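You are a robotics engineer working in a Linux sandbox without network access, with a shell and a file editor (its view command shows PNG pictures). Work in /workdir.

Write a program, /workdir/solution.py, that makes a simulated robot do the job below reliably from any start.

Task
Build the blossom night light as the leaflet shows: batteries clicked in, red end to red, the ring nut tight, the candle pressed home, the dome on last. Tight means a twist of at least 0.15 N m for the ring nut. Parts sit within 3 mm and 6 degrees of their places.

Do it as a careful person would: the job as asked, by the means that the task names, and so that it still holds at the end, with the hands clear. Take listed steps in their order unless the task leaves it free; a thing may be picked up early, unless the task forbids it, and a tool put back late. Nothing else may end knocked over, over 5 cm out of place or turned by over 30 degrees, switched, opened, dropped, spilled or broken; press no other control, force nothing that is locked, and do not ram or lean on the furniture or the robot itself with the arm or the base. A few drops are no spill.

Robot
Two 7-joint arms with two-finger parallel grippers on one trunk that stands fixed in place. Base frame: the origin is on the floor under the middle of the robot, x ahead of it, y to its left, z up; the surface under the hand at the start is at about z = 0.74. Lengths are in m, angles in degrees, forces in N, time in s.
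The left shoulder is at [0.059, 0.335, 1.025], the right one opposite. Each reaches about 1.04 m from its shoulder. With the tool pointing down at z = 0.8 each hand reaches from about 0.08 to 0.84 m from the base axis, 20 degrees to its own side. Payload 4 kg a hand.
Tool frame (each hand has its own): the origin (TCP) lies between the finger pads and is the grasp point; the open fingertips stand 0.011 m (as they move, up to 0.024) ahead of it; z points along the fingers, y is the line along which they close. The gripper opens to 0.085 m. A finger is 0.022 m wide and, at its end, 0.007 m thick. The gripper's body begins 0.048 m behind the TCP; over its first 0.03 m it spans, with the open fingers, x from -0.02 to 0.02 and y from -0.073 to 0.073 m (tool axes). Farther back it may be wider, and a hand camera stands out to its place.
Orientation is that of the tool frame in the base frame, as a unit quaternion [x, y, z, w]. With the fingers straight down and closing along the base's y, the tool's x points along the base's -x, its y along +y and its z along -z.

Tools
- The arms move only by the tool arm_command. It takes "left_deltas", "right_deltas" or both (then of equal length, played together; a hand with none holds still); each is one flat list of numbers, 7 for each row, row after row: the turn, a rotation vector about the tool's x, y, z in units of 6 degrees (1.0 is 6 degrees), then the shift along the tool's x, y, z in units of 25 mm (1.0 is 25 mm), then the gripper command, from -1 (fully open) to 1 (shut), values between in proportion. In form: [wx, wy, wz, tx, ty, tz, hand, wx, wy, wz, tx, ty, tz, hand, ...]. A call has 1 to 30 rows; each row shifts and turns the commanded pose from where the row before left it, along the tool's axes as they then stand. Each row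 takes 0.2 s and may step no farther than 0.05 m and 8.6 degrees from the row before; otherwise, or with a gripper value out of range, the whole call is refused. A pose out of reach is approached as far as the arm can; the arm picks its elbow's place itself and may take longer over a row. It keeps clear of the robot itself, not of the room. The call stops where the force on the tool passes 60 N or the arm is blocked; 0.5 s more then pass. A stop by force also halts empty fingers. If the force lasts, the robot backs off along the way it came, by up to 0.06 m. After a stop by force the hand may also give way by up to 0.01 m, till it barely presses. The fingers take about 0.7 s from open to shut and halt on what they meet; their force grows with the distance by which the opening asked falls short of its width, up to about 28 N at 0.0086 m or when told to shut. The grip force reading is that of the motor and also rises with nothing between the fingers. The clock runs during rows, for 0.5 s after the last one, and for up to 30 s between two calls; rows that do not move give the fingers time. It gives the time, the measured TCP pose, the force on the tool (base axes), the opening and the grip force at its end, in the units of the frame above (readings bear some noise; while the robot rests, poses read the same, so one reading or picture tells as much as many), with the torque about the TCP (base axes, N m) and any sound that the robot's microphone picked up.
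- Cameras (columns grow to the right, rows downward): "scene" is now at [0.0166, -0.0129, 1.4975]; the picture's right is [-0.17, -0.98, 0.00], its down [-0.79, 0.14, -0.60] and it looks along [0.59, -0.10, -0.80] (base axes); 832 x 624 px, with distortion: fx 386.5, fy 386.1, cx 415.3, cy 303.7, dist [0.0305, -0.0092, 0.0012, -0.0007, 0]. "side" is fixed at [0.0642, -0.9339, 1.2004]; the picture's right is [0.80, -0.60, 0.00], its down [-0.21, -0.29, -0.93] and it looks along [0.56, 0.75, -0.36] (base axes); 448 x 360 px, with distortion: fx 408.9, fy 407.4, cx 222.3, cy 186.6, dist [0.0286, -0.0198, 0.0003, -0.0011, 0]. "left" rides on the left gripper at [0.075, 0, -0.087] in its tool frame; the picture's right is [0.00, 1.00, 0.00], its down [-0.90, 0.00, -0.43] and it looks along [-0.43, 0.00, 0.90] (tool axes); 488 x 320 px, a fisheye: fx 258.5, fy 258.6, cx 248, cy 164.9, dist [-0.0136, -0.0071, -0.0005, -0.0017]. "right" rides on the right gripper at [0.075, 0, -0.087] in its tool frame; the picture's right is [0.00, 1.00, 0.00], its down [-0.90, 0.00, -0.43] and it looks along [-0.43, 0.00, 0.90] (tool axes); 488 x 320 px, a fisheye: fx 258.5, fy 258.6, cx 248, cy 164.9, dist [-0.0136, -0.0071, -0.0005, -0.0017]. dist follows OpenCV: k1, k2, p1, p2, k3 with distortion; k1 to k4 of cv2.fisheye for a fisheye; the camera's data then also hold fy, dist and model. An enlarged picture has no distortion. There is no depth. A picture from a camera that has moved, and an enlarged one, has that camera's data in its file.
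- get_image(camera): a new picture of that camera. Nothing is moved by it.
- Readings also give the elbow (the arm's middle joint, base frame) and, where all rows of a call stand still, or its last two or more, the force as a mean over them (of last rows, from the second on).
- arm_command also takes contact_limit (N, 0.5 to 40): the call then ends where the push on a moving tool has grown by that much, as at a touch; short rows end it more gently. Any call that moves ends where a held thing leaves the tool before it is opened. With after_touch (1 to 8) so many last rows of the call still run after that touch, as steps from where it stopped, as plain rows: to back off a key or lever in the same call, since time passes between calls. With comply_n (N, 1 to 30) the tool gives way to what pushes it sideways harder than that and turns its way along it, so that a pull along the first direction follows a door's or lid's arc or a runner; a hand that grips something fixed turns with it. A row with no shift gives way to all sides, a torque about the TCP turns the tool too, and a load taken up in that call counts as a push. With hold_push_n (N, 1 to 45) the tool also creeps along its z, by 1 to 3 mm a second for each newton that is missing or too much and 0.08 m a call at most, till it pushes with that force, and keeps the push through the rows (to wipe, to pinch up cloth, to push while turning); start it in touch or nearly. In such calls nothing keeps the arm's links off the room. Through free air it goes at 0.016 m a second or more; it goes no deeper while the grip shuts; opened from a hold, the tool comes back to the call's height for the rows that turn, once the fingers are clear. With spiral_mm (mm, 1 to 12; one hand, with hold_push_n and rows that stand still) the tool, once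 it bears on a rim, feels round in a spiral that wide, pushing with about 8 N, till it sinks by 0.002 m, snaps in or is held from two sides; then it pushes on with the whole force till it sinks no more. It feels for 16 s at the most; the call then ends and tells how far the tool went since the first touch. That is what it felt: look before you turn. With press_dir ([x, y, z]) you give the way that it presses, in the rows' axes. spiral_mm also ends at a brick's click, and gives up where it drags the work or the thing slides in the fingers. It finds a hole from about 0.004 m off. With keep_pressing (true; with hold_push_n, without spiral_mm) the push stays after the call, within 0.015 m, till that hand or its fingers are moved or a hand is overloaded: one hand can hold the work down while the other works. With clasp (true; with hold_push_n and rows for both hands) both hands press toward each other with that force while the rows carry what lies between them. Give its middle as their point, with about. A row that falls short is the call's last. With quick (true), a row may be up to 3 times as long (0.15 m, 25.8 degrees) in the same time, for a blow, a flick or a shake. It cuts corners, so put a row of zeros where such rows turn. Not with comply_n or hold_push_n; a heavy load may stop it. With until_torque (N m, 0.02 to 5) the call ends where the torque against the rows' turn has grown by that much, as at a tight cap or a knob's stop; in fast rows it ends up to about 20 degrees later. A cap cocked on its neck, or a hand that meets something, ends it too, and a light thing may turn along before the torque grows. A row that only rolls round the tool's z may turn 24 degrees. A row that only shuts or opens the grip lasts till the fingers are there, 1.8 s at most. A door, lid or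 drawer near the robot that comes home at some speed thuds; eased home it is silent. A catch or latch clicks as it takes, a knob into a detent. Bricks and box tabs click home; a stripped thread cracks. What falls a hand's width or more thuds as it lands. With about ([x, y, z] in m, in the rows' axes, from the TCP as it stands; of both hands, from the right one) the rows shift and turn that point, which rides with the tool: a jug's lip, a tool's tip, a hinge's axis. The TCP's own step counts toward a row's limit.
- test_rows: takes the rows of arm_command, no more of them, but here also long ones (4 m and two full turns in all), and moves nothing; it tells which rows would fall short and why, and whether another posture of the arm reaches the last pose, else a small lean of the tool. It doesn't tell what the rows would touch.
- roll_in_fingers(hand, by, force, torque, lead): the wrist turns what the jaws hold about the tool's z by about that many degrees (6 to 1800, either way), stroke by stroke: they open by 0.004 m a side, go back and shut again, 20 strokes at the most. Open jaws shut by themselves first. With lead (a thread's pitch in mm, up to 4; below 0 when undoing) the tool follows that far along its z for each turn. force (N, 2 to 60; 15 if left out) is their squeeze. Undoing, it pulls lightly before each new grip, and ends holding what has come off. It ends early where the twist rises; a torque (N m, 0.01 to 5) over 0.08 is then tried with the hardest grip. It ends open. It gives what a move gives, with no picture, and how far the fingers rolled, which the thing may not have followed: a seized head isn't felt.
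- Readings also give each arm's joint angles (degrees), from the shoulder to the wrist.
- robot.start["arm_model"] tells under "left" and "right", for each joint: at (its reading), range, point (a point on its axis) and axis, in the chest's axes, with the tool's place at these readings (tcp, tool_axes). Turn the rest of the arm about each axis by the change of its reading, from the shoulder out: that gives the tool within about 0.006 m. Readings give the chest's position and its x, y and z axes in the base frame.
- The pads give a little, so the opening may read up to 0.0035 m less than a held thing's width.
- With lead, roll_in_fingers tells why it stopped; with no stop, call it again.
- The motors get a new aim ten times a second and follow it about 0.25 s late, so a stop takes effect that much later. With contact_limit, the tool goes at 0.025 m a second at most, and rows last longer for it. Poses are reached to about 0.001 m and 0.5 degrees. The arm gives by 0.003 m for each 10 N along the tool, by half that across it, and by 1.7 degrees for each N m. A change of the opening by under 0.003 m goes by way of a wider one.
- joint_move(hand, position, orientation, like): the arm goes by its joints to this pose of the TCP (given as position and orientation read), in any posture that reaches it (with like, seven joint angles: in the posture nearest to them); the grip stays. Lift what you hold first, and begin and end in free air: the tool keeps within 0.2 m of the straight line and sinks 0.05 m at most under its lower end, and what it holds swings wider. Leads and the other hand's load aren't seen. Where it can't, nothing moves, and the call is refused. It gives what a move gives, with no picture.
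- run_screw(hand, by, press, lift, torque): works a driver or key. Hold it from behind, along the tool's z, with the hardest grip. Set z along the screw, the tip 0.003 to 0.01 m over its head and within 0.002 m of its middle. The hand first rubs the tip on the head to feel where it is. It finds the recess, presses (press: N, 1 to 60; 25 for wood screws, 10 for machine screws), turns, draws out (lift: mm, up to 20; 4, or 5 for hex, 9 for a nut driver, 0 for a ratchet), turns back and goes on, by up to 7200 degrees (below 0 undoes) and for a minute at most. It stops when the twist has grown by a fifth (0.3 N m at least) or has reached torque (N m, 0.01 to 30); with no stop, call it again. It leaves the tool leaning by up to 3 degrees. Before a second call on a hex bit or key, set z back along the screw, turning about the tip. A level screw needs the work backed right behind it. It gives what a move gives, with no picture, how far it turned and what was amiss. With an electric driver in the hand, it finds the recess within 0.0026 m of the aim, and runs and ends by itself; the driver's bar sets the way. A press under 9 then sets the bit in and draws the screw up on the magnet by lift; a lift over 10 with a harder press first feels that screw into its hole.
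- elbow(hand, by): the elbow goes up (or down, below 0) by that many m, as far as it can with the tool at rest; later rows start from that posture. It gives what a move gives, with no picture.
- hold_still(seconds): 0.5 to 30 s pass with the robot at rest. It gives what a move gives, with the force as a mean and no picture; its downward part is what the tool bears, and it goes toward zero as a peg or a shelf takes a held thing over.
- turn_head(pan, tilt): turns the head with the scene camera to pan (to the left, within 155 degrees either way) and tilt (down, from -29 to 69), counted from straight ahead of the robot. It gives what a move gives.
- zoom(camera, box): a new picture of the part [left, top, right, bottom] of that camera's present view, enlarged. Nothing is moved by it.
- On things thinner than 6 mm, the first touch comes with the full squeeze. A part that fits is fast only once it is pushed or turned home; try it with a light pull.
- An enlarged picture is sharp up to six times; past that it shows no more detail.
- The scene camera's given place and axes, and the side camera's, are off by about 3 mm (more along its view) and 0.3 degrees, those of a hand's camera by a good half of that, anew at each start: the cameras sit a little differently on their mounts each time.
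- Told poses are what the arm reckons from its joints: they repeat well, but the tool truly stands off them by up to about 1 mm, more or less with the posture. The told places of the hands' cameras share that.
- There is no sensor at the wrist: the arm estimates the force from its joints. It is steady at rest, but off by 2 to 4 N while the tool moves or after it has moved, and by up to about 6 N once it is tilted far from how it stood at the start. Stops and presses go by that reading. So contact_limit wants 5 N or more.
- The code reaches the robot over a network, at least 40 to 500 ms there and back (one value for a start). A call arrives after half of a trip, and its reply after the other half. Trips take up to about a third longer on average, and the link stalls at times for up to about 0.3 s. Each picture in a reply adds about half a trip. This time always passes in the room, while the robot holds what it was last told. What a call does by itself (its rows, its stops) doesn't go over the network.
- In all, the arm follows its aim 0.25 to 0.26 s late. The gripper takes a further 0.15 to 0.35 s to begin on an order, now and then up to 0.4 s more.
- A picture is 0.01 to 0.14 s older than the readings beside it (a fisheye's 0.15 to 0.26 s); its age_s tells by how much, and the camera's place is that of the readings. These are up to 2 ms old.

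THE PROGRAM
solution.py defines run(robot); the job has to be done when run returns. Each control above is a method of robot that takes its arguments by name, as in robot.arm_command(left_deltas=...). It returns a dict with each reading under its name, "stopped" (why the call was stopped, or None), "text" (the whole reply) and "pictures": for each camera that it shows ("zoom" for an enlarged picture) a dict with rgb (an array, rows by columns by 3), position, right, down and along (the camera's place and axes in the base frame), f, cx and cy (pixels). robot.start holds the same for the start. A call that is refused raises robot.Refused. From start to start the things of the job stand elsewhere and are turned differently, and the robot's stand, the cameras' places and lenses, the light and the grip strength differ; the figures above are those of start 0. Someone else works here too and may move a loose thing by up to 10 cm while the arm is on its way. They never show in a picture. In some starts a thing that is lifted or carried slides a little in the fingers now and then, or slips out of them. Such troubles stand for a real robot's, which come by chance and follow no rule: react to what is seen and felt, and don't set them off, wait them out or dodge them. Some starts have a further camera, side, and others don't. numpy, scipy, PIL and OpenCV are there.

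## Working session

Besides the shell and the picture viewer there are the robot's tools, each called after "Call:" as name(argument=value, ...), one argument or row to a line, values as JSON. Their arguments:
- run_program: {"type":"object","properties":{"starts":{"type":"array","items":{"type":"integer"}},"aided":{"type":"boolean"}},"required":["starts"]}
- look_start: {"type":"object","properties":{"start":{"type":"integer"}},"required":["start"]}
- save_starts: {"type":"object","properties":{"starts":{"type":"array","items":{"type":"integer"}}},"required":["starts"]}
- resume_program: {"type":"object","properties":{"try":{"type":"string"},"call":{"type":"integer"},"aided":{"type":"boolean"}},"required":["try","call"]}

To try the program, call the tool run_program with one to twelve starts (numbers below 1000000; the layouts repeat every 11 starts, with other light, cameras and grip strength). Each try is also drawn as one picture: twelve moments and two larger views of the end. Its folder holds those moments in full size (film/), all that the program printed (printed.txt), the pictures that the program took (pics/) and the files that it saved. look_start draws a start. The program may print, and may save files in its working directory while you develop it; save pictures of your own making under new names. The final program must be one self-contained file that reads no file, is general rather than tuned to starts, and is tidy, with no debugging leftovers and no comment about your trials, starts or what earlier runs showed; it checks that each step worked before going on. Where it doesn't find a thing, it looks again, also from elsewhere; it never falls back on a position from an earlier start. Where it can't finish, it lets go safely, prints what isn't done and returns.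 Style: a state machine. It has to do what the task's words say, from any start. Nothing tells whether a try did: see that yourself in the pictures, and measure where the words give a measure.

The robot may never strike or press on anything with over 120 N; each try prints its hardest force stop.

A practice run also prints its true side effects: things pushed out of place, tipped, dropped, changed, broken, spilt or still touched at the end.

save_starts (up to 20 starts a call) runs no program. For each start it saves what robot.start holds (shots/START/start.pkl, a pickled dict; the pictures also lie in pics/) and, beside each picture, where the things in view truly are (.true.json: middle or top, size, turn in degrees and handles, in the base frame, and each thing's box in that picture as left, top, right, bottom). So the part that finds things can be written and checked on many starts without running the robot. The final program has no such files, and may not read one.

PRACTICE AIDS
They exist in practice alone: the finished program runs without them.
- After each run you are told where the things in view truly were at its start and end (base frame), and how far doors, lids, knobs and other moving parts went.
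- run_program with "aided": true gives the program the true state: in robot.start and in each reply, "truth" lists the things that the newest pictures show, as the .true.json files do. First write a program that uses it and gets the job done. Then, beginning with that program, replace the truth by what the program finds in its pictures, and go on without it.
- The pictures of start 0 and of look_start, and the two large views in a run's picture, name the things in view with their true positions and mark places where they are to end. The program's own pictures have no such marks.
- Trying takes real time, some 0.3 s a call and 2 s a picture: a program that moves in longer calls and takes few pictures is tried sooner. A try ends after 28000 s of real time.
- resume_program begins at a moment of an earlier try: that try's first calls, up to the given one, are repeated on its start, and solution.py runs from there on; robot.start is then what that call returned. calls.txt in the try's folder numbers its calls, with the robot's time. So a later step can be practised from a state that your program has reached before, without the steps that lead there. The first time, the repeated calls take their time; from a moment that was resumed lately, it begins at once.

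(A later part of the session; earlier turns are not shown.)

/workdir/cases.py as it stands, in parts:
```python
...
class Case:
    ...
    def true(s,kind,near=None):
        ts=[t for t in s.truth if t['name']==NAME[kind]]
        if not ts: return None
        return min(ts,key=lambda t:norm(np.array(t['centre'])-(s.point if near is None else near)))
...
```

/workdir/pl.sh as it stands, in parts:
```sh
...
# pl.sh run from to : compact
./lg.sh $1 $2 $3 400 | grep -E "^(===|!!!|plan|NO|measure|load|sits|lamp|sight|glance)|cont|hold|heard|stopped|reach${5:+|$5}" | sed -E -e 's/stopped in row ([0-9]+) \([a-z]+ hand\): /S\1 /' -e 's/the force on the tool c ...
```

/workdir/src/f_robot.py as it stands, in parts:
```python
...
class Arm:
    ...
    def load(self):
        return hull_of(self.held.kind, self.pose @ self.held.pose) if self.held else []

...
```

View /workdir/runs/019_start25/film.png

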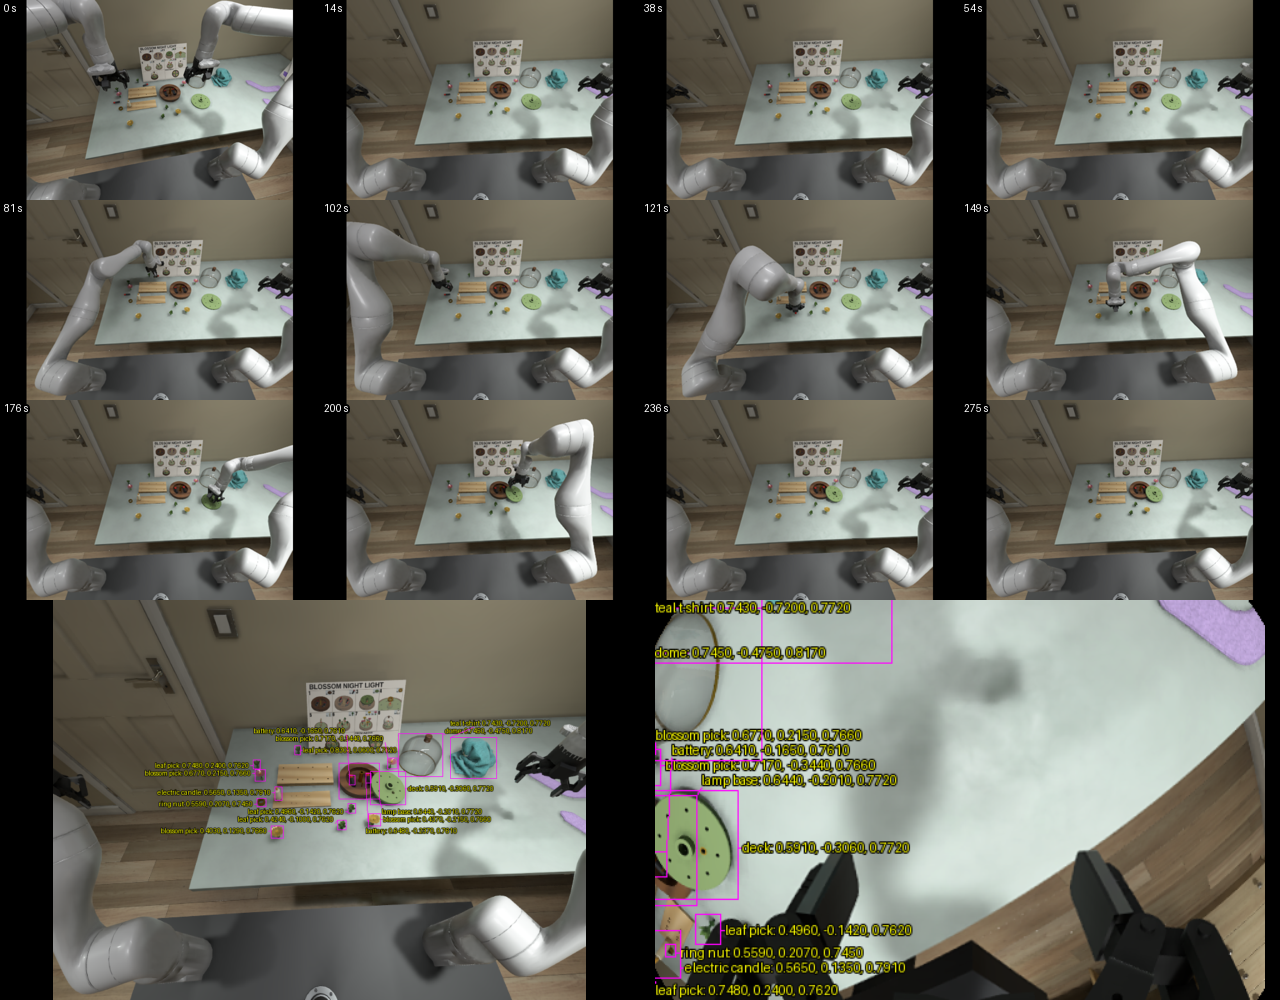

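```bash
cd /workdir && f() { sed -n "$2,$3p" runs/019_start$1/log.txt | grep -v -e ' pic ' -e '^    fit' | sed -e 's/  */ /g' -e 's/ j7 [^ ]*//' | cut -c1-200; }; echo 30; f 30 684 697; f 30 702 720 | grep -E 'pink|yellow'; f 30 812 826;  f 30 832 850 | grep -E 'pink|yellow'; echo 27; f 27 759 772; f 27 776 795 | grep -E 'pink|yellow'; echo 28; f 28 665 711; echo 31; f 31 737 750;  f 31 754 775 | grep -E 'pink|yellow'
```

```text
30
 #335 628s l1 [430.6 669.6 951.1] f40 l0 op46.5 F[0 -1 0] 
 #336 634s r21 [750.5 -36.0 859.7] f94 l16 op85.2 F[-0 -1 -0] 
 #338 637s r4 [749.8 -34.3 859.1] f165 l16 op85.2 F[-1 -0 0] 
measure 0s yellow [760.7 -36.9 765.5] y-0.0 t0.5 h87 ERR [-0.3 1.1 -0.5] true y28 t0
plan yellow [761 -37 740] t1 right c3.8 w40 take f165 l16 -> lamp ('pick', 7) f150 l16 0s
 #340 640s r3 [758.5 -35.5 835.8] f165 l16 op54.3 F[-1 -1 -1] 
 #341 642s r2 [757.4 -37.0 798.8] f165 l16 op54.3 F[-1 -1 0] cont8 
 #342 645s r1 [757.6 -36.3 797.9] f165 l16 op0.0 F[-1 -1 -0] 
!!! Hitch('the fingers did not close on the yellow')
=== recover at 645s call 342
 pink [744.0 240.6 773.5] y0.0 t0.0 h0 ERR [-9.0 -2.4 7.5] true y-20 t0 s0.84 
 yellow [745.8 -74.8 751.4] y-175.7 t70.0 h-176 ERR [-10.2 20.2 -14.6] true y-40 t180 s0.67 
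plan pink [744 241 748] t0 left c6.8 w40 take f-45 l0 -> rack f-60 l0 2s
measure 0s pink [752.4 244.1 765.5] y0.0 t1.9 h-26 ERR [-0.6 1.1 -0.5] true y-20 t0
 #405 785s r9 [411.7 10.5 823.2] f73 l32 op85.2 F[-1 -1 0] 
 #407 787s r4 [411.7 10.0 822.6] f-0 l32 op85.2 F[-0 -3 -1] 
measure 1s yellow [431.5 12.1 741.6] y0.4 t24.4 h2 ERR [-9.5 0.1 -24.4] true y106 t180
plan yellow [421 12 718] t24 right c4.9 w40 take f30 l8 -> lamp ('pick', 7) f-78 l8 1s
 #409 792s r9 [442.4 13.4 814.2] f30 l8 op54.3 F[-1 -2 0] 
 #410 794s r2 [443.2 13.3 779.2] f30 l8 op54.3 F[0 -2 1] cont8 
 #411 796s r1 [443.1 13.5 779.7] f30 l8 op11.1 F[0 -1 1] 
!!! Hitch('the fingers did not close on the yellow')
=== recover at 796s call 411
27
 #382 615s r17 [431.0 -670.9 948.4] f-40 l0 op45.5 F[-1 0 0] 
 #383 620s l18 [773.5 211.4 863.9] f-64 l16 op84.8 F[1 1 -0] 
 #385 622s l4 [773.5 210.8 864.2] f-135 l16 op84.8 F[2 3 -1] 
measure 0s yellow [782.3 217.9 765.5] y0.0 t0.0 h0 ERR [-0.7 -1.1 -0.5] true y90 t0
plan yellow [782 218 740] t0 left c4.0 w40 take f-135 l16 -> lamp ('pick', 5) f90 l16 1s
 #387 625s l3 [778.1 215.1 838.5] f-135 l16 op54.1 F[0 0 -1] 
 #388 627s l2 [779.8 214.5 805.6] f-135 l16 op54.1 F[1 1 0] cont8 
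 #389 629s l1 [780.0 214.5 806.3] f-135 l16 op0.0 F[0 -1 -2] 
!!! Hitch('the fingers did not close on the yellow')
=== recover at 629s call 389
 yellow [817.1 183.3 751.4] y151.4 t70.0 h151 ERR [0.1 -1.7 0.4] true y63 t70 s0.85 
 yellow [639.3 267.3 751.4] y154.6 t70.0 h155 ERR [0.3 -0.7 0.4] true y79 t70 s0.84 
plan yellow [661 257 743] t70 left c9.6 w40 take f-22 l19 -> room f4 l19 5s
measure 0s yellow [639.1 267.7 751.4] y156.6 t70.0 h157 ERR [0.1 -0.3 0.4] true y79 t70
plan yellow [661 258 743] t70 left c9.6 w40 take f-20 l19 -> room f4 l19 5s
28
 #320 492s r1 [430.0 -670.2 950.4] f-40 l0 op48.0 F[-0 -2 0] 
 #321 497s l20 [832.4 173.6 863.0] f-86 l16 op85.1 F[2 -0 1] 
 #323 499s l4 [832.5 173.7 865.0] f-15 l16 op85.1 F[1 0 0] 
measure 0s pink [844.3 172.2 765.5] y-0.0 t2.2 h-105 ERR [1.3 2.2 -0.5] true y39 t0
plan pink [845 173 740] t2 left c5.3 w40 take f-15 l16 -> lamp ('pick', 6) f-126 l16 0s
 #325 501s l4 [840.1 171.7 839.6] f-15 l16 op54.1 F[0 0 0] heard: thud
 #326 503s l2 [839.8 173.3 804.2] f-15 l16 op54.1 F[2 0 -1] cont8 
 #327 505s l1 [839.9 173.4 804.3] f-15 l16 op0.0 F[2 0 -1] 
!!! Hitch('the fingers did not close on the pink')
=== recover at 505s call 327
 #328 507s l6 [834.0 174.1 864.1] f-15 l16 op0.0 F[1 0 1] 
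 #329 511s l19 [428.8 670.0 949.5] f40 l0 op0.0 F[1 -0 -1] 
survey 3s boards {'rack': ('[702.1 146.1 740.0]', 89.8), 'rest': ('[560.5 136.1 740.0]', 89.9), 'leaflet': ('[827.6 -101.0 740.0]', -0.2)} 
 dome [738.2 -363.2 817.5] y0.0 t0.0 h0 ERR [1.2 0.8 0.5] true y-87 t0 s1.00 
 pink [767.3 294.7 765.5] y0.0 t0.0 h0 ERR [0.3 0.7 -0.5] true y146 t0 s0.91 
 pink [882.3 279.9 751.4] y105.5 t70.0 h105 ERR [0.3 0.9 0.4] true y151 t70 s0.79 
 base [624.3 -92.5 772.0] y-105.9 t0.0 h0 ERR [2.3 0.5 0.0] true y-104 t0 s1.00
=== fit_blossom at 511s call 335
plan pink [767 295 740] t0 left c3.6 w40 take f-120 l8 -> lamp ('pick', 6) f-174 l8 1s
 #336 520s l17 [763.6 289.0 863.5] f-50 l8 op85.1 F[-0 0 -2] 
 #338 522s l4 [764.9 289.8 866.0] f-120 l8 op85.1 F[1 -0 1] 
measure 0s pink [768.0 294.2 765.5] y-0.0 t2.2 h-121 ERR [1.0 0.2 -0.5] true y146 t0
plan pink [768 295 740] t2 left c3.5 w40 take f-120 l8 -> lamp ('pick', 6) f-174 l8 1s
 #340 525s l4 [766.3 291.2 840.0] f-120 l8 op54.4 F[-1 2 -1] 
 #341 527s l2 [766.3 291.2 805.1] f-120 l8 op54.4 F[0 1 0] cont8 
 #342 529s l1 [766.3 291.0 805.2] f-120 l8 op40.6 F[0 1 0] 
load True pink [768.2 293.9 765.5] y-0.0 t2.3 h-104 ERR [1.2 -0.1 -0.5] true y146 t0 in [1.8 -0.0 39.8] [-5.4 -0.8] TRUEin [2.3 1.0 39.2]
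 #344 531s l5 [766.4 291.3 850.6] f-120 l8 op40.6 F[0 0 -2] 
 #345 534s l18 [638.9 32.1 919.0] f-161 l5 op0.0 F[-1 -2 -1] stopped in row 14 (left hand): the held thing left the tool; the commanded pose is now the measured one
!!! Hitch('the pink left the fingers')
=== recover at 534s call 345
31
 #358 534s l25 [428.8 669.7 950.4] f40 l0 op46.7 F[0 1 -0] 
 #359 539s r21 [438.8 92.3 865.8] f5 l8 op85.1 F[-0 -2 -2] 
 #361 541s r4 [439.9 91.7 865.8] f75 l8 op85.1 F[-2 1 -2] 
measure 1s pink [439.9 86.4 765.5] y-0.0 t2.1 h52 ERR [-0.1 -0.6 -0.5] true y96 t0
plan pink [439 86 740] t2 right c3.7 w40 take f60 l8 -> lamp ('pick', 6) f144 l8 1s
 #363 544s r5 [441.3 89.1 839.8] f60 l8 op54.3 F[-0 -1 -1] heard: thud
 #364 546s r2 [441.4 88.8 805.7] f60 l8 op54.3 F[2 -1 -2] cont8 
 #365 548s r1 [441.5 88.8 805.9] f60 l8 op0.0 F[1 -1 -1] 
!!! Hitch('the fingers did not close on the pink')
=== recover at 548s call 365
 pink [921.2 205.4 765.5] y0.0 t0.0 h0 ERR [-1.8 2.4 -0.5] true y140 t0 s0.91 
 yellow [591.3 331.0 765.5] y0.0 t0.0 h0 ERR [-2.7 0.0 -0.5] true y103 t0 s0.88 
 pink [388.3 139.5 751.4] y142.7 t70.0 h143 ERR [-1.7 0.5 0.4] true y67 t70 s0.76 
plan yellow [591 331 740] t0 right c7.1 w40 take f45 l24 -> lamp ('pick', 7) f48 l24 1s
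measure 0s yellow [594.7 331.5 765.5] y-0.0 t1.0 h8 ERR [0.7 0.5 -0.5] true y103 t0
```

```bash
cd /workdir && for d in runs/01[4568]_*; do [ -f $d/log.txt ] && { echo -n "${d#runs/}: "; grep '!!!' $d/log.txt | sed -e "s/!!! Hitch('//" -e "s/')//" -e 's/the //g' | cut -c1-50 | uniq | tr '\n' ';'; echo; }; done; python3 - <<'E'
import json,glob
for s in range(11):
    f=glob.glob(f'/workdir/shots/{s}/pics/*scene*.true.json')
    if not f: continue
    T=json.load(open(f[0])); T=T if isinstance(T,list) else T.get('things',T)
    print(s,' '.join(f"{t['name'].split()[0][:4]}:{t['centre'][2]*1000:.0f}/{t['tilt']}" for t in T if t['name'] in('blossom pick','leaf pick','battery','ring nut','electric candle')))
E
```

```text
014_start1: deck left fingers;no hand can get at part;
014_start3: battery does not click in;
014_start6: candle does not snap home;
014_start7: no hand can get at part;
015_start1: lamp is not where it was;leaf pick does not find its hole;leaf pick does not stand in its hole;fingers did not close on leaf;
015_start3: lamp is not where it was;base is not to be seen;!!! AttributeError("'NoneType' object has no attri;
015_start6: lamp is not where it was;battery left fingers;
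015_start8: pink pick does not stand in its hole;left arm did not get where it was sent (None);yellow pick does not find its hole;
016_start12: yellow left fingers;pink pick does not find its hole;fingers did not close on yellow;
016_start14: nut is not where it was;fingers did not close on leaf;left arm did not get where it was sent (out of rea;left hand could not rise;
016_start17: left arm did not get where it was sent (out of rea;
016_start19: battery does not click in;
018_start11: rack is not where it was;
018_start13: fingers did not close on battery;candle does not snap home;lamp is not where it was;
018_start15: 
018_start16: battery does not click in;fingers did not close on deck;deck does not go down;lamp is not where it was;
018_start17: dome does not go down;
018_start18: battery does not click in;leaf left fingers;fingers did not close on leaf;leaf pick does not find its hole;
018_start20: no hand can get at part;
018_start21: lamp is not where it was;
0 leaf:762/0 blos:766/0 leaf:762/0 blos:751/70 leaf:762/0 blos:766/0 leaf:770/0 blos:766/0 batt:747/119 batt:747/0 ring:745/0 elec:791/0
1 leaf:762/0 blos:774/0 leaf:762/0 blos:766/0 leaf:762/0 blos:766/0 leaf:770/0 blos:766/0 batt:747/0 batt:747/0 ring:751/0 elec:791/0
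2 leaf:762/0 blos:766/0 leaf:762/0 blos:766/0 leaf:762/0 blos:766/0 leaf:762/0 blos:753/63 batt:747/126 batt:747/0 ring:745/0 elec:791/0
3 leaf:762/0 blos:766/0 leaf:762/0 blos:766/0 leaf:762/0 blos:766/0 leaf:762/0 blos:766/0 batt:747/0 batt:747/0 ring:745/0 elec:791/0
4 leaf:762/0 blos:766/0 leaf:770/0 blos:766/0 leaf:762/0 blos:766/0 leaf:762/0 blos:766/0 batt:747/0 batt:747/0 ring:745/0 elec:791/0
5 leaf:762/0 blos:766/0 leaf:762/0 blos:766/0 leaf:762/0 blos:766/0 leaf:762/0 blos:751/70 batt:747/0 batt:747/0 ring:745/0 elec:791/0
6 leaf:762/0 blos:766/0 leaf:762/0 blos:766/0 leaf:762/0 blos:766/0 leaf:762/0 blos:766/0 batt:753/0 batt:747/0 ring:745/0 elec:791/0
7 leaf:762/0 blos:766/0 leaf:762/0 blos:766/0 leaf:762/0 blos:766/0 leaf:762/0 blos:766/0 batt:747/0 batt:747/0 ring:745/0 elec:791/0
8 leaf:762/0 blos:766/0 leaf:762/0 blos:766/0 leaf:762/0 blos:774/0 leaf:762/0 blos:766/1 batt:747/0 batt:747/61 ring:745/0 elec:791/0
9 leaf:762/0 blos:766/0 leaf:762/0 blos:766/0 leaf:762/0 blos:766/0 leaf:762/0 blos:766/0 batt:753/0 batt:747/0 ring:745/0 elec:791/0
10 leaf:762/0 blos:766/0 leaf:749/74 blos:766/0 leaf:762/0 blos:766/0 leaf:762/0 blos:774/0 batt:747/0 batt:747/0 ring:745/0 elec:791/0
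```

```bash
cd /workdir && cat src/d_find.py
```

```text
# ---------------------------------------------------------------------------------------------- finding things

@dataclass(eq=False)
class Thing:
    kind: str
    pose: Pose
    score: float = 1.0

    @property
    def lying(self):
        return self.pose.tilt > 30

    @property
    def middle(self):
        return self.pose(Z * MARKS[self.kind].height) if self.kind in MARKS else self.pose.p


@dataclass
class Mark:
    """The patch of colour that gives a loose part away, and how the part lies when it is on its side."""
    colour: str
    least: float
    height: float
    lean: float = 0.0


MARKS = {
    'pink': Mark('pink', 150, 46 * MM, 70), 'yellow': Mark('gold', 150, 46 * MM, 70),
    'nut': Mark('brass', 150, 6 * MM), 'battery': Mark('red', 50, 17 * MM, 90),
    'leaf': Mark('green', 150, 28 * MM, 74), 'candle': Mark('flame', 25, 72 * MM, 90),
}
WANTED = {'pink': 2, 'yellow': 2, 'nut': 1, 'battery': 2, 'leaf': 4, 'candle': 1}


def support_height(point, fixtures):
    """Height of the surface under a point."""
    for kind, half, top in (('rack', (118, 56), RACK_TOP), ('rest', (115, 37.5), REST_TOP)):
        if kind in fixtures and np.all(np.abs(fixtures[kind].inverse()(point)[:2]) < vec(*half) * MM):
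            return TABLE + top
    if 'deck' in fixtures and norm(flat(point - fixtures['deck'].p)) < 75 * MM:
        return fixtures['deck'].p[2] + DECK_TOP
    if 'base' in fixtures and norm(flat(point - fixtures['base'].p)) < 90 * MM:
        return TABLE + (RIM_TOP if norm(flat(point - fixtures['base'].p)) > 61 * MM else 14 * MM)
    return TABLE


def guesses(kind, view, pixel, fixtures):
    """Poses in which a loose part would show its mark at a pixel."""
    mark = MARKS[kind]
    points = np.vstack([points for _, points in SHAPES[kind]])
    spins = (0, 30, 60, 90) if kind == 'leaf' else (0,)
    rotations = [] if kind == 'battery' else [turn(Z, spin) for spin in spins]
    if mark.lean:
        rotations += [turn(Z, a) @ turn(Y, mark.lean) @ turn(Z, spin) for a in range(0, 360, 20) for spin in spins[::2]]
    floors = {support_height(view.at_height(pixel, TABLE + h * MM), fixtures) for h in range(0, 100, 8)}
    for rotation, floor in itertools.product(rotations, floors):
        height = floor - (points @ rotation.T)[:, 2].min()
        if rotation[2, 2] > 0.99 and kind == 'candle':
            height = TABLE + SOCKET_FLOOR
        elif rotation[2, 2] > 0.99 and kind in PICKS and floor >= TABLE + RACK_TOP:
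            height -= PICK_DEPTH
        centre = rotation @ Z * mark.height
        place = view.at_height(pixel, height + centre[2]) - centre
        if len(floors) == 1 or any(support_height(place + d * 8 * MM, fixtures) == floor for d in (X, -X, Y, -Y)):
            yield Pose(place, rotation)


def resting_freedoms(kind, pose):
    if pose.tilt > 30:
        return sliding(yaw=30) + (turns(pose.axis * 60) if kind == 'leaf' else [])
    return sliding(yaw=60 if kind == 'leaf' else 0)


def identify(kind, views, overhead, pixel, fixtures):
    """The best reading of the patch of colour at a pixel of an overhead map as a part of this kind."""
    poses = list(guesses(kind, overhead, pixel, fixtures))
    if not poses:
        return Thing(kind, Pose(np.zeros(3)), 0)
    wide = [Match(kind, view, poses[0], margin=45 * MM) for view in views]
    poses.sort(key=lambda pose: -sum(match.score(pose) for match in wide))
    found = []
    for pose in [pose for pose in poses if pose.tilt < 30][:2] + [pose for pose in poses if pose.tilt > 30][:2]:
        matches = [Match(kind, view, pose, pixels=64) for view in views]
        pivot = pose(Z * MARKS[kind].height)
        found.append(Thing(kind, *fit(matches, pose, resting_freedoms(kind, pose), pivot, (3, 2, 1, 1))))
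        if found[-1].score > 0.8:
            break
    return max(found, key=lambda thing: thing.score - 0.05 * thing.lying)


def find_loose(view, fixtures, table, known=()):
    """The loose parts in an overhead map, besides the known things."""
    found = []
    skip = view.outline([piece for thing in known for piece in pieces_of(thing.kind, thing.pose)], 3) | ~table
    for kinds in (('pink',), ('candle',), ('yellow', 'nut'), ('battery',), ('leaf',)):
        mark = MARKS[kinds[0]]
        for _ in range(2):
            fresh = []
            for pixel in view.blobs(mark.colour, mark.least, 6000, skip):
                thing = max((identify(kind, [view], view, pixel, fixtures) for kind in kinds), key=lambda t: t.score)
                if thing.score > 0.42 and is_free_standing(thing, fixtures) and all(
                        norm(thing.middle - other.middle) > 12 * MM for other in found + fresh):
                    fresh.append(thing)
            found += fresh
            skip |= view.outline([piece for thing in fresh for piece in pieces_of(thing.kind, thing.pose)], 3)
            if not fresh:
                break
    return sorted(found, key=lambda thing: -thing.score)


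def measure_loose(thing, views, fixtures):
    """A part's pose from close views of where it was last seen, and how well it fits them."""
    mark = MARKS[thing.kind]
    overhead = views[-1].overhead(thing.middle, (0.06, 0.06), 0.4 * MM)
    pixels = sorted(overhead.blobs(mark.colour, mark.least, 9000), key=lambda p: norm(p - np.array(overhead.size) / 2))
    found = [identify(thing.kind, views, overhead, pixel, fixtures) for pixel in pixels[:3]]
    found = [t for t in found if t.score > 0.4 and is_free_standing(t, fixtures)]
    if not found:
        return thing.pose, 0
    best = max(found, key=lambda t: t.score - 6 * norm(t.middle - thing.middle))
    matches = [Match(best.kind, view, best.pose, 8 * MM, 128) for view in views]
    freedoms = resting_freedoms(best.kind, best.pose)
    if best.kind in PICKS and not best.lying:
        freedoms += turns(X * 3, Y * 3)
    resting = fit(matches, best.pose, freedoms, best.middle, (3, 2, 1, 1, 1))
    propped = fit(matches, resting[0], freedoms + shifts(Z * 5 * MM) + turns(X * 8, Y * 8), best.middle, (3, 2, 1, 1, 1))
    return propped if propped[1] > resting[1] + (0.03 if best.lying and best.kind in PICKS else 0.1) else resting


def is_free_standing(thing, fixtures):
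    """False for what is only printed on the leaflet or is a fitting of the base."""
    if 'leaflet' in fixtures:
        x, y, _ = fixtures['leaflet'].inverse()(thing.pose.p)
        if x > 8 * MM and abs(y) < 210 * MM:
            return False
    return True


def table_grid(step):
    """Points on the part of the table where things can be."""
    return vec(*itertools.product(np.arange(0.3, 0.85, step), np.arange(-0.5, 0.46, step), [TABLE]))


def table_area(view):
    """The pixels of an overhead map that show the table and what stands on it."""
    grey = cv2.morphologyEx((view.mask('grey') > 0.5).astype(np.uint8), cv2.MORPH_OPEN, np.ones((9, 9)))
    contours, _ = cv2.findContours(grey, cv2.RETR_EXTERNAL, cv2.CHAIN_APPROX_SIMPLE)
    area = np.zeros_like(grey)
    cv2.fillConvexPoly(area, cv2.convexHull(max(contours, key=cv2.contourArea)), 1)
    return area > 0


def find_leaflet(view, table):
    paper = cv2.morphologyEx((blur(view.mask('paper'), 2) > 0.6).astype(np.uint8) * table, cv2.MORPH_OPEN,
                             np.ones((13, 13)))
    contours, _ = cv2.findContours(paper, cv2.RETR_EXTERNAL, cv2.CHAIN_APPROX_NONE)
    if not contours or cv2.contourArea(cv2.convexHull(max(contours, key=cv2.contourArea))) < 20000:
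        return None
    edge = np.array([view.at_height(pixel, TABLE) for pixel in max(contours, key=cv2.contourArea)[::5, 0]])
    front = edge[edge[:, 0] < edge[:, 0].min() + 50 * MM]
    pose = upright(vec(np.median(front[:, 0]), (front[:, 1].min() + front[:, 1].max()) / 2, TABLE))
    return fit([Match('leaflet', view, pose, pixels=200)], pose, sliding(50 * MM, 20))[0]


def find_boards(view, table):
    boards = {}
    for pixel in view.blobs('pine', 8000, 60000, ~table):
        _, labels = cv2.connectedComponents((view.mask('pine') > 0.5).astype(np.uint8))
        rows, columns = np.nonzero(labels)
        label = labels[rows, columns][np.argmin(np.hypot(columns - pixel[0], rows - pixel[1]))]
        corners = cv2.boxPoints(cv2.minAreaRect(np.argwhere(labels == label)[:, ::-1].astype(np.float32)))
        corners = np.array([view.at_height(corner, TABLE + REST_TOP) for corner in corners])
        short, long = sorted((corners[1] - corners[0], corners[2] - corners[1]), key=norm)
        kind = 'rack' if norm(short) > 100 * MM else 'rest'
        pose = upright(level(corners.mean(0), TABLE), wrap(heading(long) - 90, 180) + 90)
        pose, score = fit([Match(kind, view, pose, 20 * MM, 128)], pose, sliding(yaw=10))
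        if score > 0.6:
            boards.setdefault(kind, pose)
    return boards


def find_ring(view, colour, table, inner, outer, height):
    """The middle of the place in an overhead map where a colour best covers a level ring."""
    scale = view.focal / (view.pose.p[2] - height)
    offsets = np.arange(-int(outer * scale), int(outer * scale) + 1)
    radius = np.hypot(offsets, offsets[:, None]) / scale
    cover = cv2.filter2D(view.mask(colour) * table, -1, ((radius > inner) & (radius < outer)).astype(np.float32))
    return view.at_height(cv2.minMaxLoc(cover)[3], height)


def find_deck(view, table):
    middle = find_ring(view, 'lime', table, 20 * MM, 75 * MM, TABLE + DECK_TOP)
    return locate('deck', [view], upright(level(middle, TABLE)), 180)[0]


def locate(kind, views, pose, spread, hidden=()):
    """The pose of the base, the lamp, the deck or the rack near a given one, or None, and how well its small marks
    show. Its outline tells where it is, and the marks tell its yaw within a spread."""
    outlines = [Match(kind, view, pose, 30 * MM, 160, hidden) for view in views]
    pose, score = fit(outlines, pose, sliding(yaw=10 * (kind == 'rack')), sigmas=(8, 8, 5, 3, 2, 1))
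    if score < 0.65:
        return None, 0
    marks = [Match(kind + ' marks', view, pose, 15 * MM, 200, hidden) for view in views]
    starts = [pose.turned(turn(Z, a)) for a in np.arange(-spread, spread + 1, 5)]
    pose = min(starts, key=lambda start: sum(norm(match.misfit(start, 3)) for match in marks))
    pose, _ = fit(marks + outlines * (kind != 'rack'), pose, sliding(yaw=20), sigmas=(5, 3, 2, 1, 1))
    return pose, max(match.score(pose) for match in marks)


def hole_pixels(view, holes):
    """Which of the holes show as clean dark spots near where they are expected, and the pixels of their middles."""
    found = {}
    for i, hole in enumerate(holes):
        if view.shows(hole, 12):
            spot = view.overhead(hole, (9 * MM, 9 * MM), 0.2 * MM)
            value = blur(spot.rgb.max(2), 1)
            rim = np.median(np.concatenate([value[0], value[-1], value[:, 0], value[:, -1]]))
            count, _, stats, centres = cv2.connectedComponentsWithStats((value < 0.68 * rim).astype(np.uint8))
            round_ones = [k for k in range(1, count) if 22 <= stats[k, 2:4].min() and stats[k, 2:4].max() <= 35
                          and stats[k, 4] > 0.68 * stats[k, 2] * stats[k, 3]]
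            if len(round_ones) == 1 and not spot.outline(view.hidden).any():
                found[i] = view.project(spot.at_height(centres[round_ones[0]], hole[2]))
    return list(found), np.array(list(found.values())).reshape(-1, 2)


def find_dome(view, table):
    """The dome is a walnut knob high over a thin brass ring that lies on the bare table."""
    on_table = view.mask('grey') + blur(view.mask('grey'), 12) > 0.4
    brass = cv2.dilate(view.mask('gold') + view.mask('cream') + view.mask('pine'), np.ones((7, 7))) * on_table
    found = []
    for pixel in view.blobs('walnut', 400, 4000):
        pose = upright(level(view.at_height(pixel, TABLE + 143 * MM), TABLE))
        if view.shows(pose.p) and table[tuple(view.project(pose.p).astype(int)[::-1])]:
            pose, score = fit([Match('dome', view, pose, pixels=200)], pose, sliding())
            ring = view.project(pose(lathe((2, 80), sides=60))).astype(np.float32)
            found.append((score + np.mean(cv2.remap(brass, ring[:, :1], ring[:, 1:], cv2.INTER_LINEAR) > 0.5), pose))
    score, pose = max(found, key=lambda entry: entry[0], default=(0, None))
    return pose if score > 0.6 else None


def find_dome_rim(view, middle):
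    """The middle of the dome's thin brass rim near where it is expected, or None. Its size tells its height."""
    overhead = view.overhead(middle, (0.1, 0.1), 0.4 * MM)
    red, green, blue = cv2.split(blur(overhead.rgb, 1.5))
    warmth = (red + green - 2 * blue) / np.maximum(red + green + blue, 0.1)
    angles, radii = np.arange(0, 360, 3), np.arange(64, 96, 0.4) * MM
    rays = np.array([toward(angle) for angle in angles])
    pixels = overhead.project(middle + rays[:, None] * radii[:, None]).astype(np.float32)
    ridge = cv2.morphologyEx(cv2.remap(warmth, pixels, None, cv2.INTER_LINEAR), cv2.MORPH_TOPHAT, np.ones((1, 13)))
    found, terms = radii[ridge.argmax(1)], rays + Z
    circle = vec(0, 0, np.median(found))
    for tolerance in (8 * MM, 4 * MM, 2 * MM, MM, MM):
        on_rim = (np.abs(terms @ circle - found) < tolerance) & (ridge.max(1) > 0.02)
        circle = np.linalg.lstsq(terms[on_rim], found[on_rim], rcond=None)[0]
    if on_rim.mean() < 0.4:
        return None
    return view.pose.p + (middle + flat(circle) - view.pose.p) * DOME_RIM / circle[2]
```

```bash
cd /workdir && f() { sed -n "$2,$3p" runs/019_start$1/log.txt | grep -v -e ' pic ' -e '^    fit' | sed -e 's/  */ /g' -e 's/ j7 [^ ]*//' -e 's/; the commanded.*//' -e 's/ F\[[^]]*\] *$//' | cut -c1-180; }; echo 29; f 29 884 902;  f 29 945 1004 | grep -vE '^ (pink|dome|base)'; f 29 1018 1036
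```

```text
29
 #431 721s l4 [643.7 209.7 827.3] f-2 l24 op85.3
measure 0s yellow [622.7 208.6 751.4] y-1.4 t70.0 h-1 ERR [0.7 -0.4 0.4] true y101 t70
plan yellow [599 209 743] t70 left c18.3 w40 take f-1 l24 -> rack f-90 l46 2s
 #433 726s l5 [644.5 209.3 804.5] f-2 l24 op54.5
 #434 728s l2 [649.3 207.5 768.6] f-2 l24 op54.5 F[-1 -1 1] cont8 
 #435 730s l1 [649.2 207.6 768.4] f-2 l24 op40.9
load True yellow [623.0 209.1 751.3] y-1.2 t69.9 h-2 ERR [1.0 1.1 0.3] true y101 t70 in [-17.1 -0.7 26.2] [41.2 -0.1] TRUEin [-17.8 0.4 26.9]
 #437 732s l5 [644.1 208.8 814.2] f-2 l24 op40.9
 #438 736s l14 [617.4 -44.0 844.1] f-90 l46 op40.9
!!! Hitch('the rack is not where it was')
=== recover at 736s call 439
survey 3s boards {'rack': ('[650.5 45.7 740.0]', 90.1), 'rest': ('[515.3 44.7 740.0]', 90.2), 'leaflet': ('[772.3 -197.4 740.0]', -0.3)} 
 yellow [452.1 216.8 751.4] y-10.3 t70.0 h-10 ERR [0.1 -0.2 0.4] true y127 t70 s0.58 
=== fit_blossom at 790s call 471
plan yellow [428 221 743] t70 left c11.6 w40 take f-10 l40 -> lamp ('pick', 5) f-72 l30 2s
 #472 802s l20 [498.3 209.3 821.5] f-85 l40 op84.7
 #474 804s l4 [496.0 208.0 822.3] f-10 l40 op84.7
measure 0s yellow [452.6 217.0 751.4] y-8.2 t70.0 h-8 ERR [0.6 -0.0 0.4] true y127 t70
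plan yellow [429 220 743] t70 left c11.8 w40 take f-8 l40 -> lamp ('pick', 5) f-72 l30 2s
 #476 808s l3 [481.3 213.1 802.6] f-8 l40 op53.9
 #477 810s l2 [481.4 212.7 767.1] f-8 l40 op53.9 F[-1 -2 1] cont8 
 #478 812s l1 [481.6 212.7 767.5] f-8 l40 op40.9
load True yellow [452.8 216.6 751.4] y-8.5 t70.0 h-8 ERR [1.8 -0.4 0.4] true y126 t70 in [-11.9 0.0 31.1] [28.6 -0.0] TRUEin [-13.1 -0.1 32.5]
 #480 815s l5 [481.3 212.9 813.2] f-8 l40 op40.9
 #481 820s l22 [617.5 -139.9 867.5] f-72 l30 op39.1
lamp 0s base [578.0 -174.5 772.0] y-99.4 t0.0 h0 ERR [0.0 0.5 0.0] true y-100 t0 | deck [578.0 -174.5 781.0] y-99.4 t0.0 h0 ERR [0.0 0.5 0.0] true y-98 t0
load True yellow [618.7 -143.2 834.4] y-72.1 t0.7 h-65 ERR [-4.3 -0.2 0.4] true y78 t11 in [-13.4 -0.2 30.5] [29.0 0.0] TRUEin [-12.6 -4.3 31.4]
 #484 823s l2 [618.3 -140.8 842.0] f-75 l30 op39.1 F[-1 -1 1] cont10 
 #485 825s l11 [617.8 -141.0 838.7] f-75 l30 op39.1 F[-1 -2 1] cont5 stopped in row 7 (left hand): the force on the tool changed by as much as was asked
 #486 826s l1 [617.5 -141.0 842.8] f-75 l30 op39.1
 #487 827s l1 [618.4 -142.8 841.8] f-75 l31 op39.1 F[-2 -2 0] cont10 
 #488 829s l11 [618.6 -143.0 838.9] f-75 l31 op39.1 F[-2 -2 3] cont5 stopped in row 7 (left hand): the force on the tool changed by as much as was asked
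 #489 830s l1 [618.9 -143.3 842.6] f-75 l30 op38.9
 #490 831s l1 [616.4 -139.4 843.1] f-75 l31 op38.9 F[-0 -2 1] cont10 
 #491 833s l12 [616.8 -139.2 838.8] f-75 l30 op38.9 F[-1 -2 1] cont5 stopped in row 7 (left hand): the force on the tool changed by as much as was asked
 #492 834s l1 [616.4 -139.1 842.0] f-75 l31 op38.9
 #493 835s l1 [620.9 -140.7 842.8] f-75 l30 op38.9 F[-2 -1 -1] cont10 
 #494 837s l11 [619.9 -140.7 838.8] f-75 l30 op38.9 F[-2 -2 2] cont5 stopped in row 6 (left hand): the force on the tool changed by as much as was asked
 #495 838s l1 [620.0 -140.6 842.2] f-75 l30 op38.9
 #496 839s l1 [615.9 -142.0 843.2] f-75 l30 op38.9 F[0 -3 -0] cont10 
 #497 841s l12 [616.4 -142.7 838.8] f-75 l31 op38.9 F[-2 -2 0] cont5 stopped in row 7 (left hand): the force on the tool changed by as much as was asked
 #498 842s l1 [616.6 -142.3 843.1] f-75 l30 op38.9
 #499 843s l1 [618.3 -145.1 842.5] f-75 l30 op38.9 F[-1 -1 1] cont10 
 #500 845s l11 [618.7 -146.1 838.5] f-75 l31 op38.9 F[-1 -1 1] cont5 stopped in row 7 (left hand): the force on the tool changed by as much as was asked
 #501 846s l1 [618.5 -145.5 842.8] f-75 l31 op38.9
 #502 847s l1 [616.9 -137.8 842.3] f-75 l30 op38.9 F[-1 -3 0] cont10 
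 #503 849s l11 [616.5 -137.7 838.7] f-75 l30 op38.9 F[-1 -1 2] cont5 stopped in row 6 (left hand): the force on the tool changed by as much as was asked
 #504 850s l1 [616.5 -137.4 843.0] f-75 l30 op38.9
 #505 852s l4 [616.3 -137.6 867.5] f-75 l30 op38.9
 #506 855s l14 [353.5 34.6 950.2] f-39 l30 op38.9
 #508 859s l10 [353.4 27.8 950.1] f51 l31 op38.9
sight yellow [355.7 31.1 917.0] y51.3 t0.2 h-97 ERR [4.7 -1.9 1.0] true y-159 t13 [29.0 0.0] TRUEin [-15.2 -5.1 30.6]
 #510 862s l17 [408.2 -4.1 951.1] f-31 l22 op0.0 F[-1 -0 1] heard: thud
!!! Hitch('the yellow left the fingers')
=== recover at 862s call 510
plan yellow [354 65 743] t70 right c11.6 w40 take f128 l32 -> lamp ('pick', 5) f138 l38 3s
 #519 881s r24 [313.3 116.9 824.3] f55 l32 op84.7
 #521 884s r4 [315.2 116.6 824.3] f128 l32 op84.7
measure 1s yellow [340.3 83.6 751.4] y129.9 t70.0 h130 ERR [0.3 -0.4 0.4] true y40 t70
plan yellow [356 65 743] t70 right c11.6 w40 take f130 l32 -> lamp ('pick', 5) f138 l38 3s
 #523 889s r3 [322.0 104.3 803.7] f129 l32 op53.9
 #524 891s r2 [322.0 104.4 767.4] f130 l32 op53.6 F[-2 2 1] cont8 
 #525 893s r1 [322.0 104.5 767.9] f130 l32 op40.9
load True yellow [339.9 83.9 751.2] y131.0 t69.7 h130 ERR [-0.1 -1.1 0.2] true y40 t70 in [-14.4 0.5 28.5] [35.3 0.0] TRUEin [-13.7 1.2 28.3]
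 #527 895s r5 [322.3 105.2 813.7] f130 l32 op40.9
 #528 898s r22 [390.9 47.4 925.4] f132 l18 op0.0 F[3 -1 -2] heard: thud
!!! Hitch('the yellow left the fingers')
=== finish at 898s call 528
```

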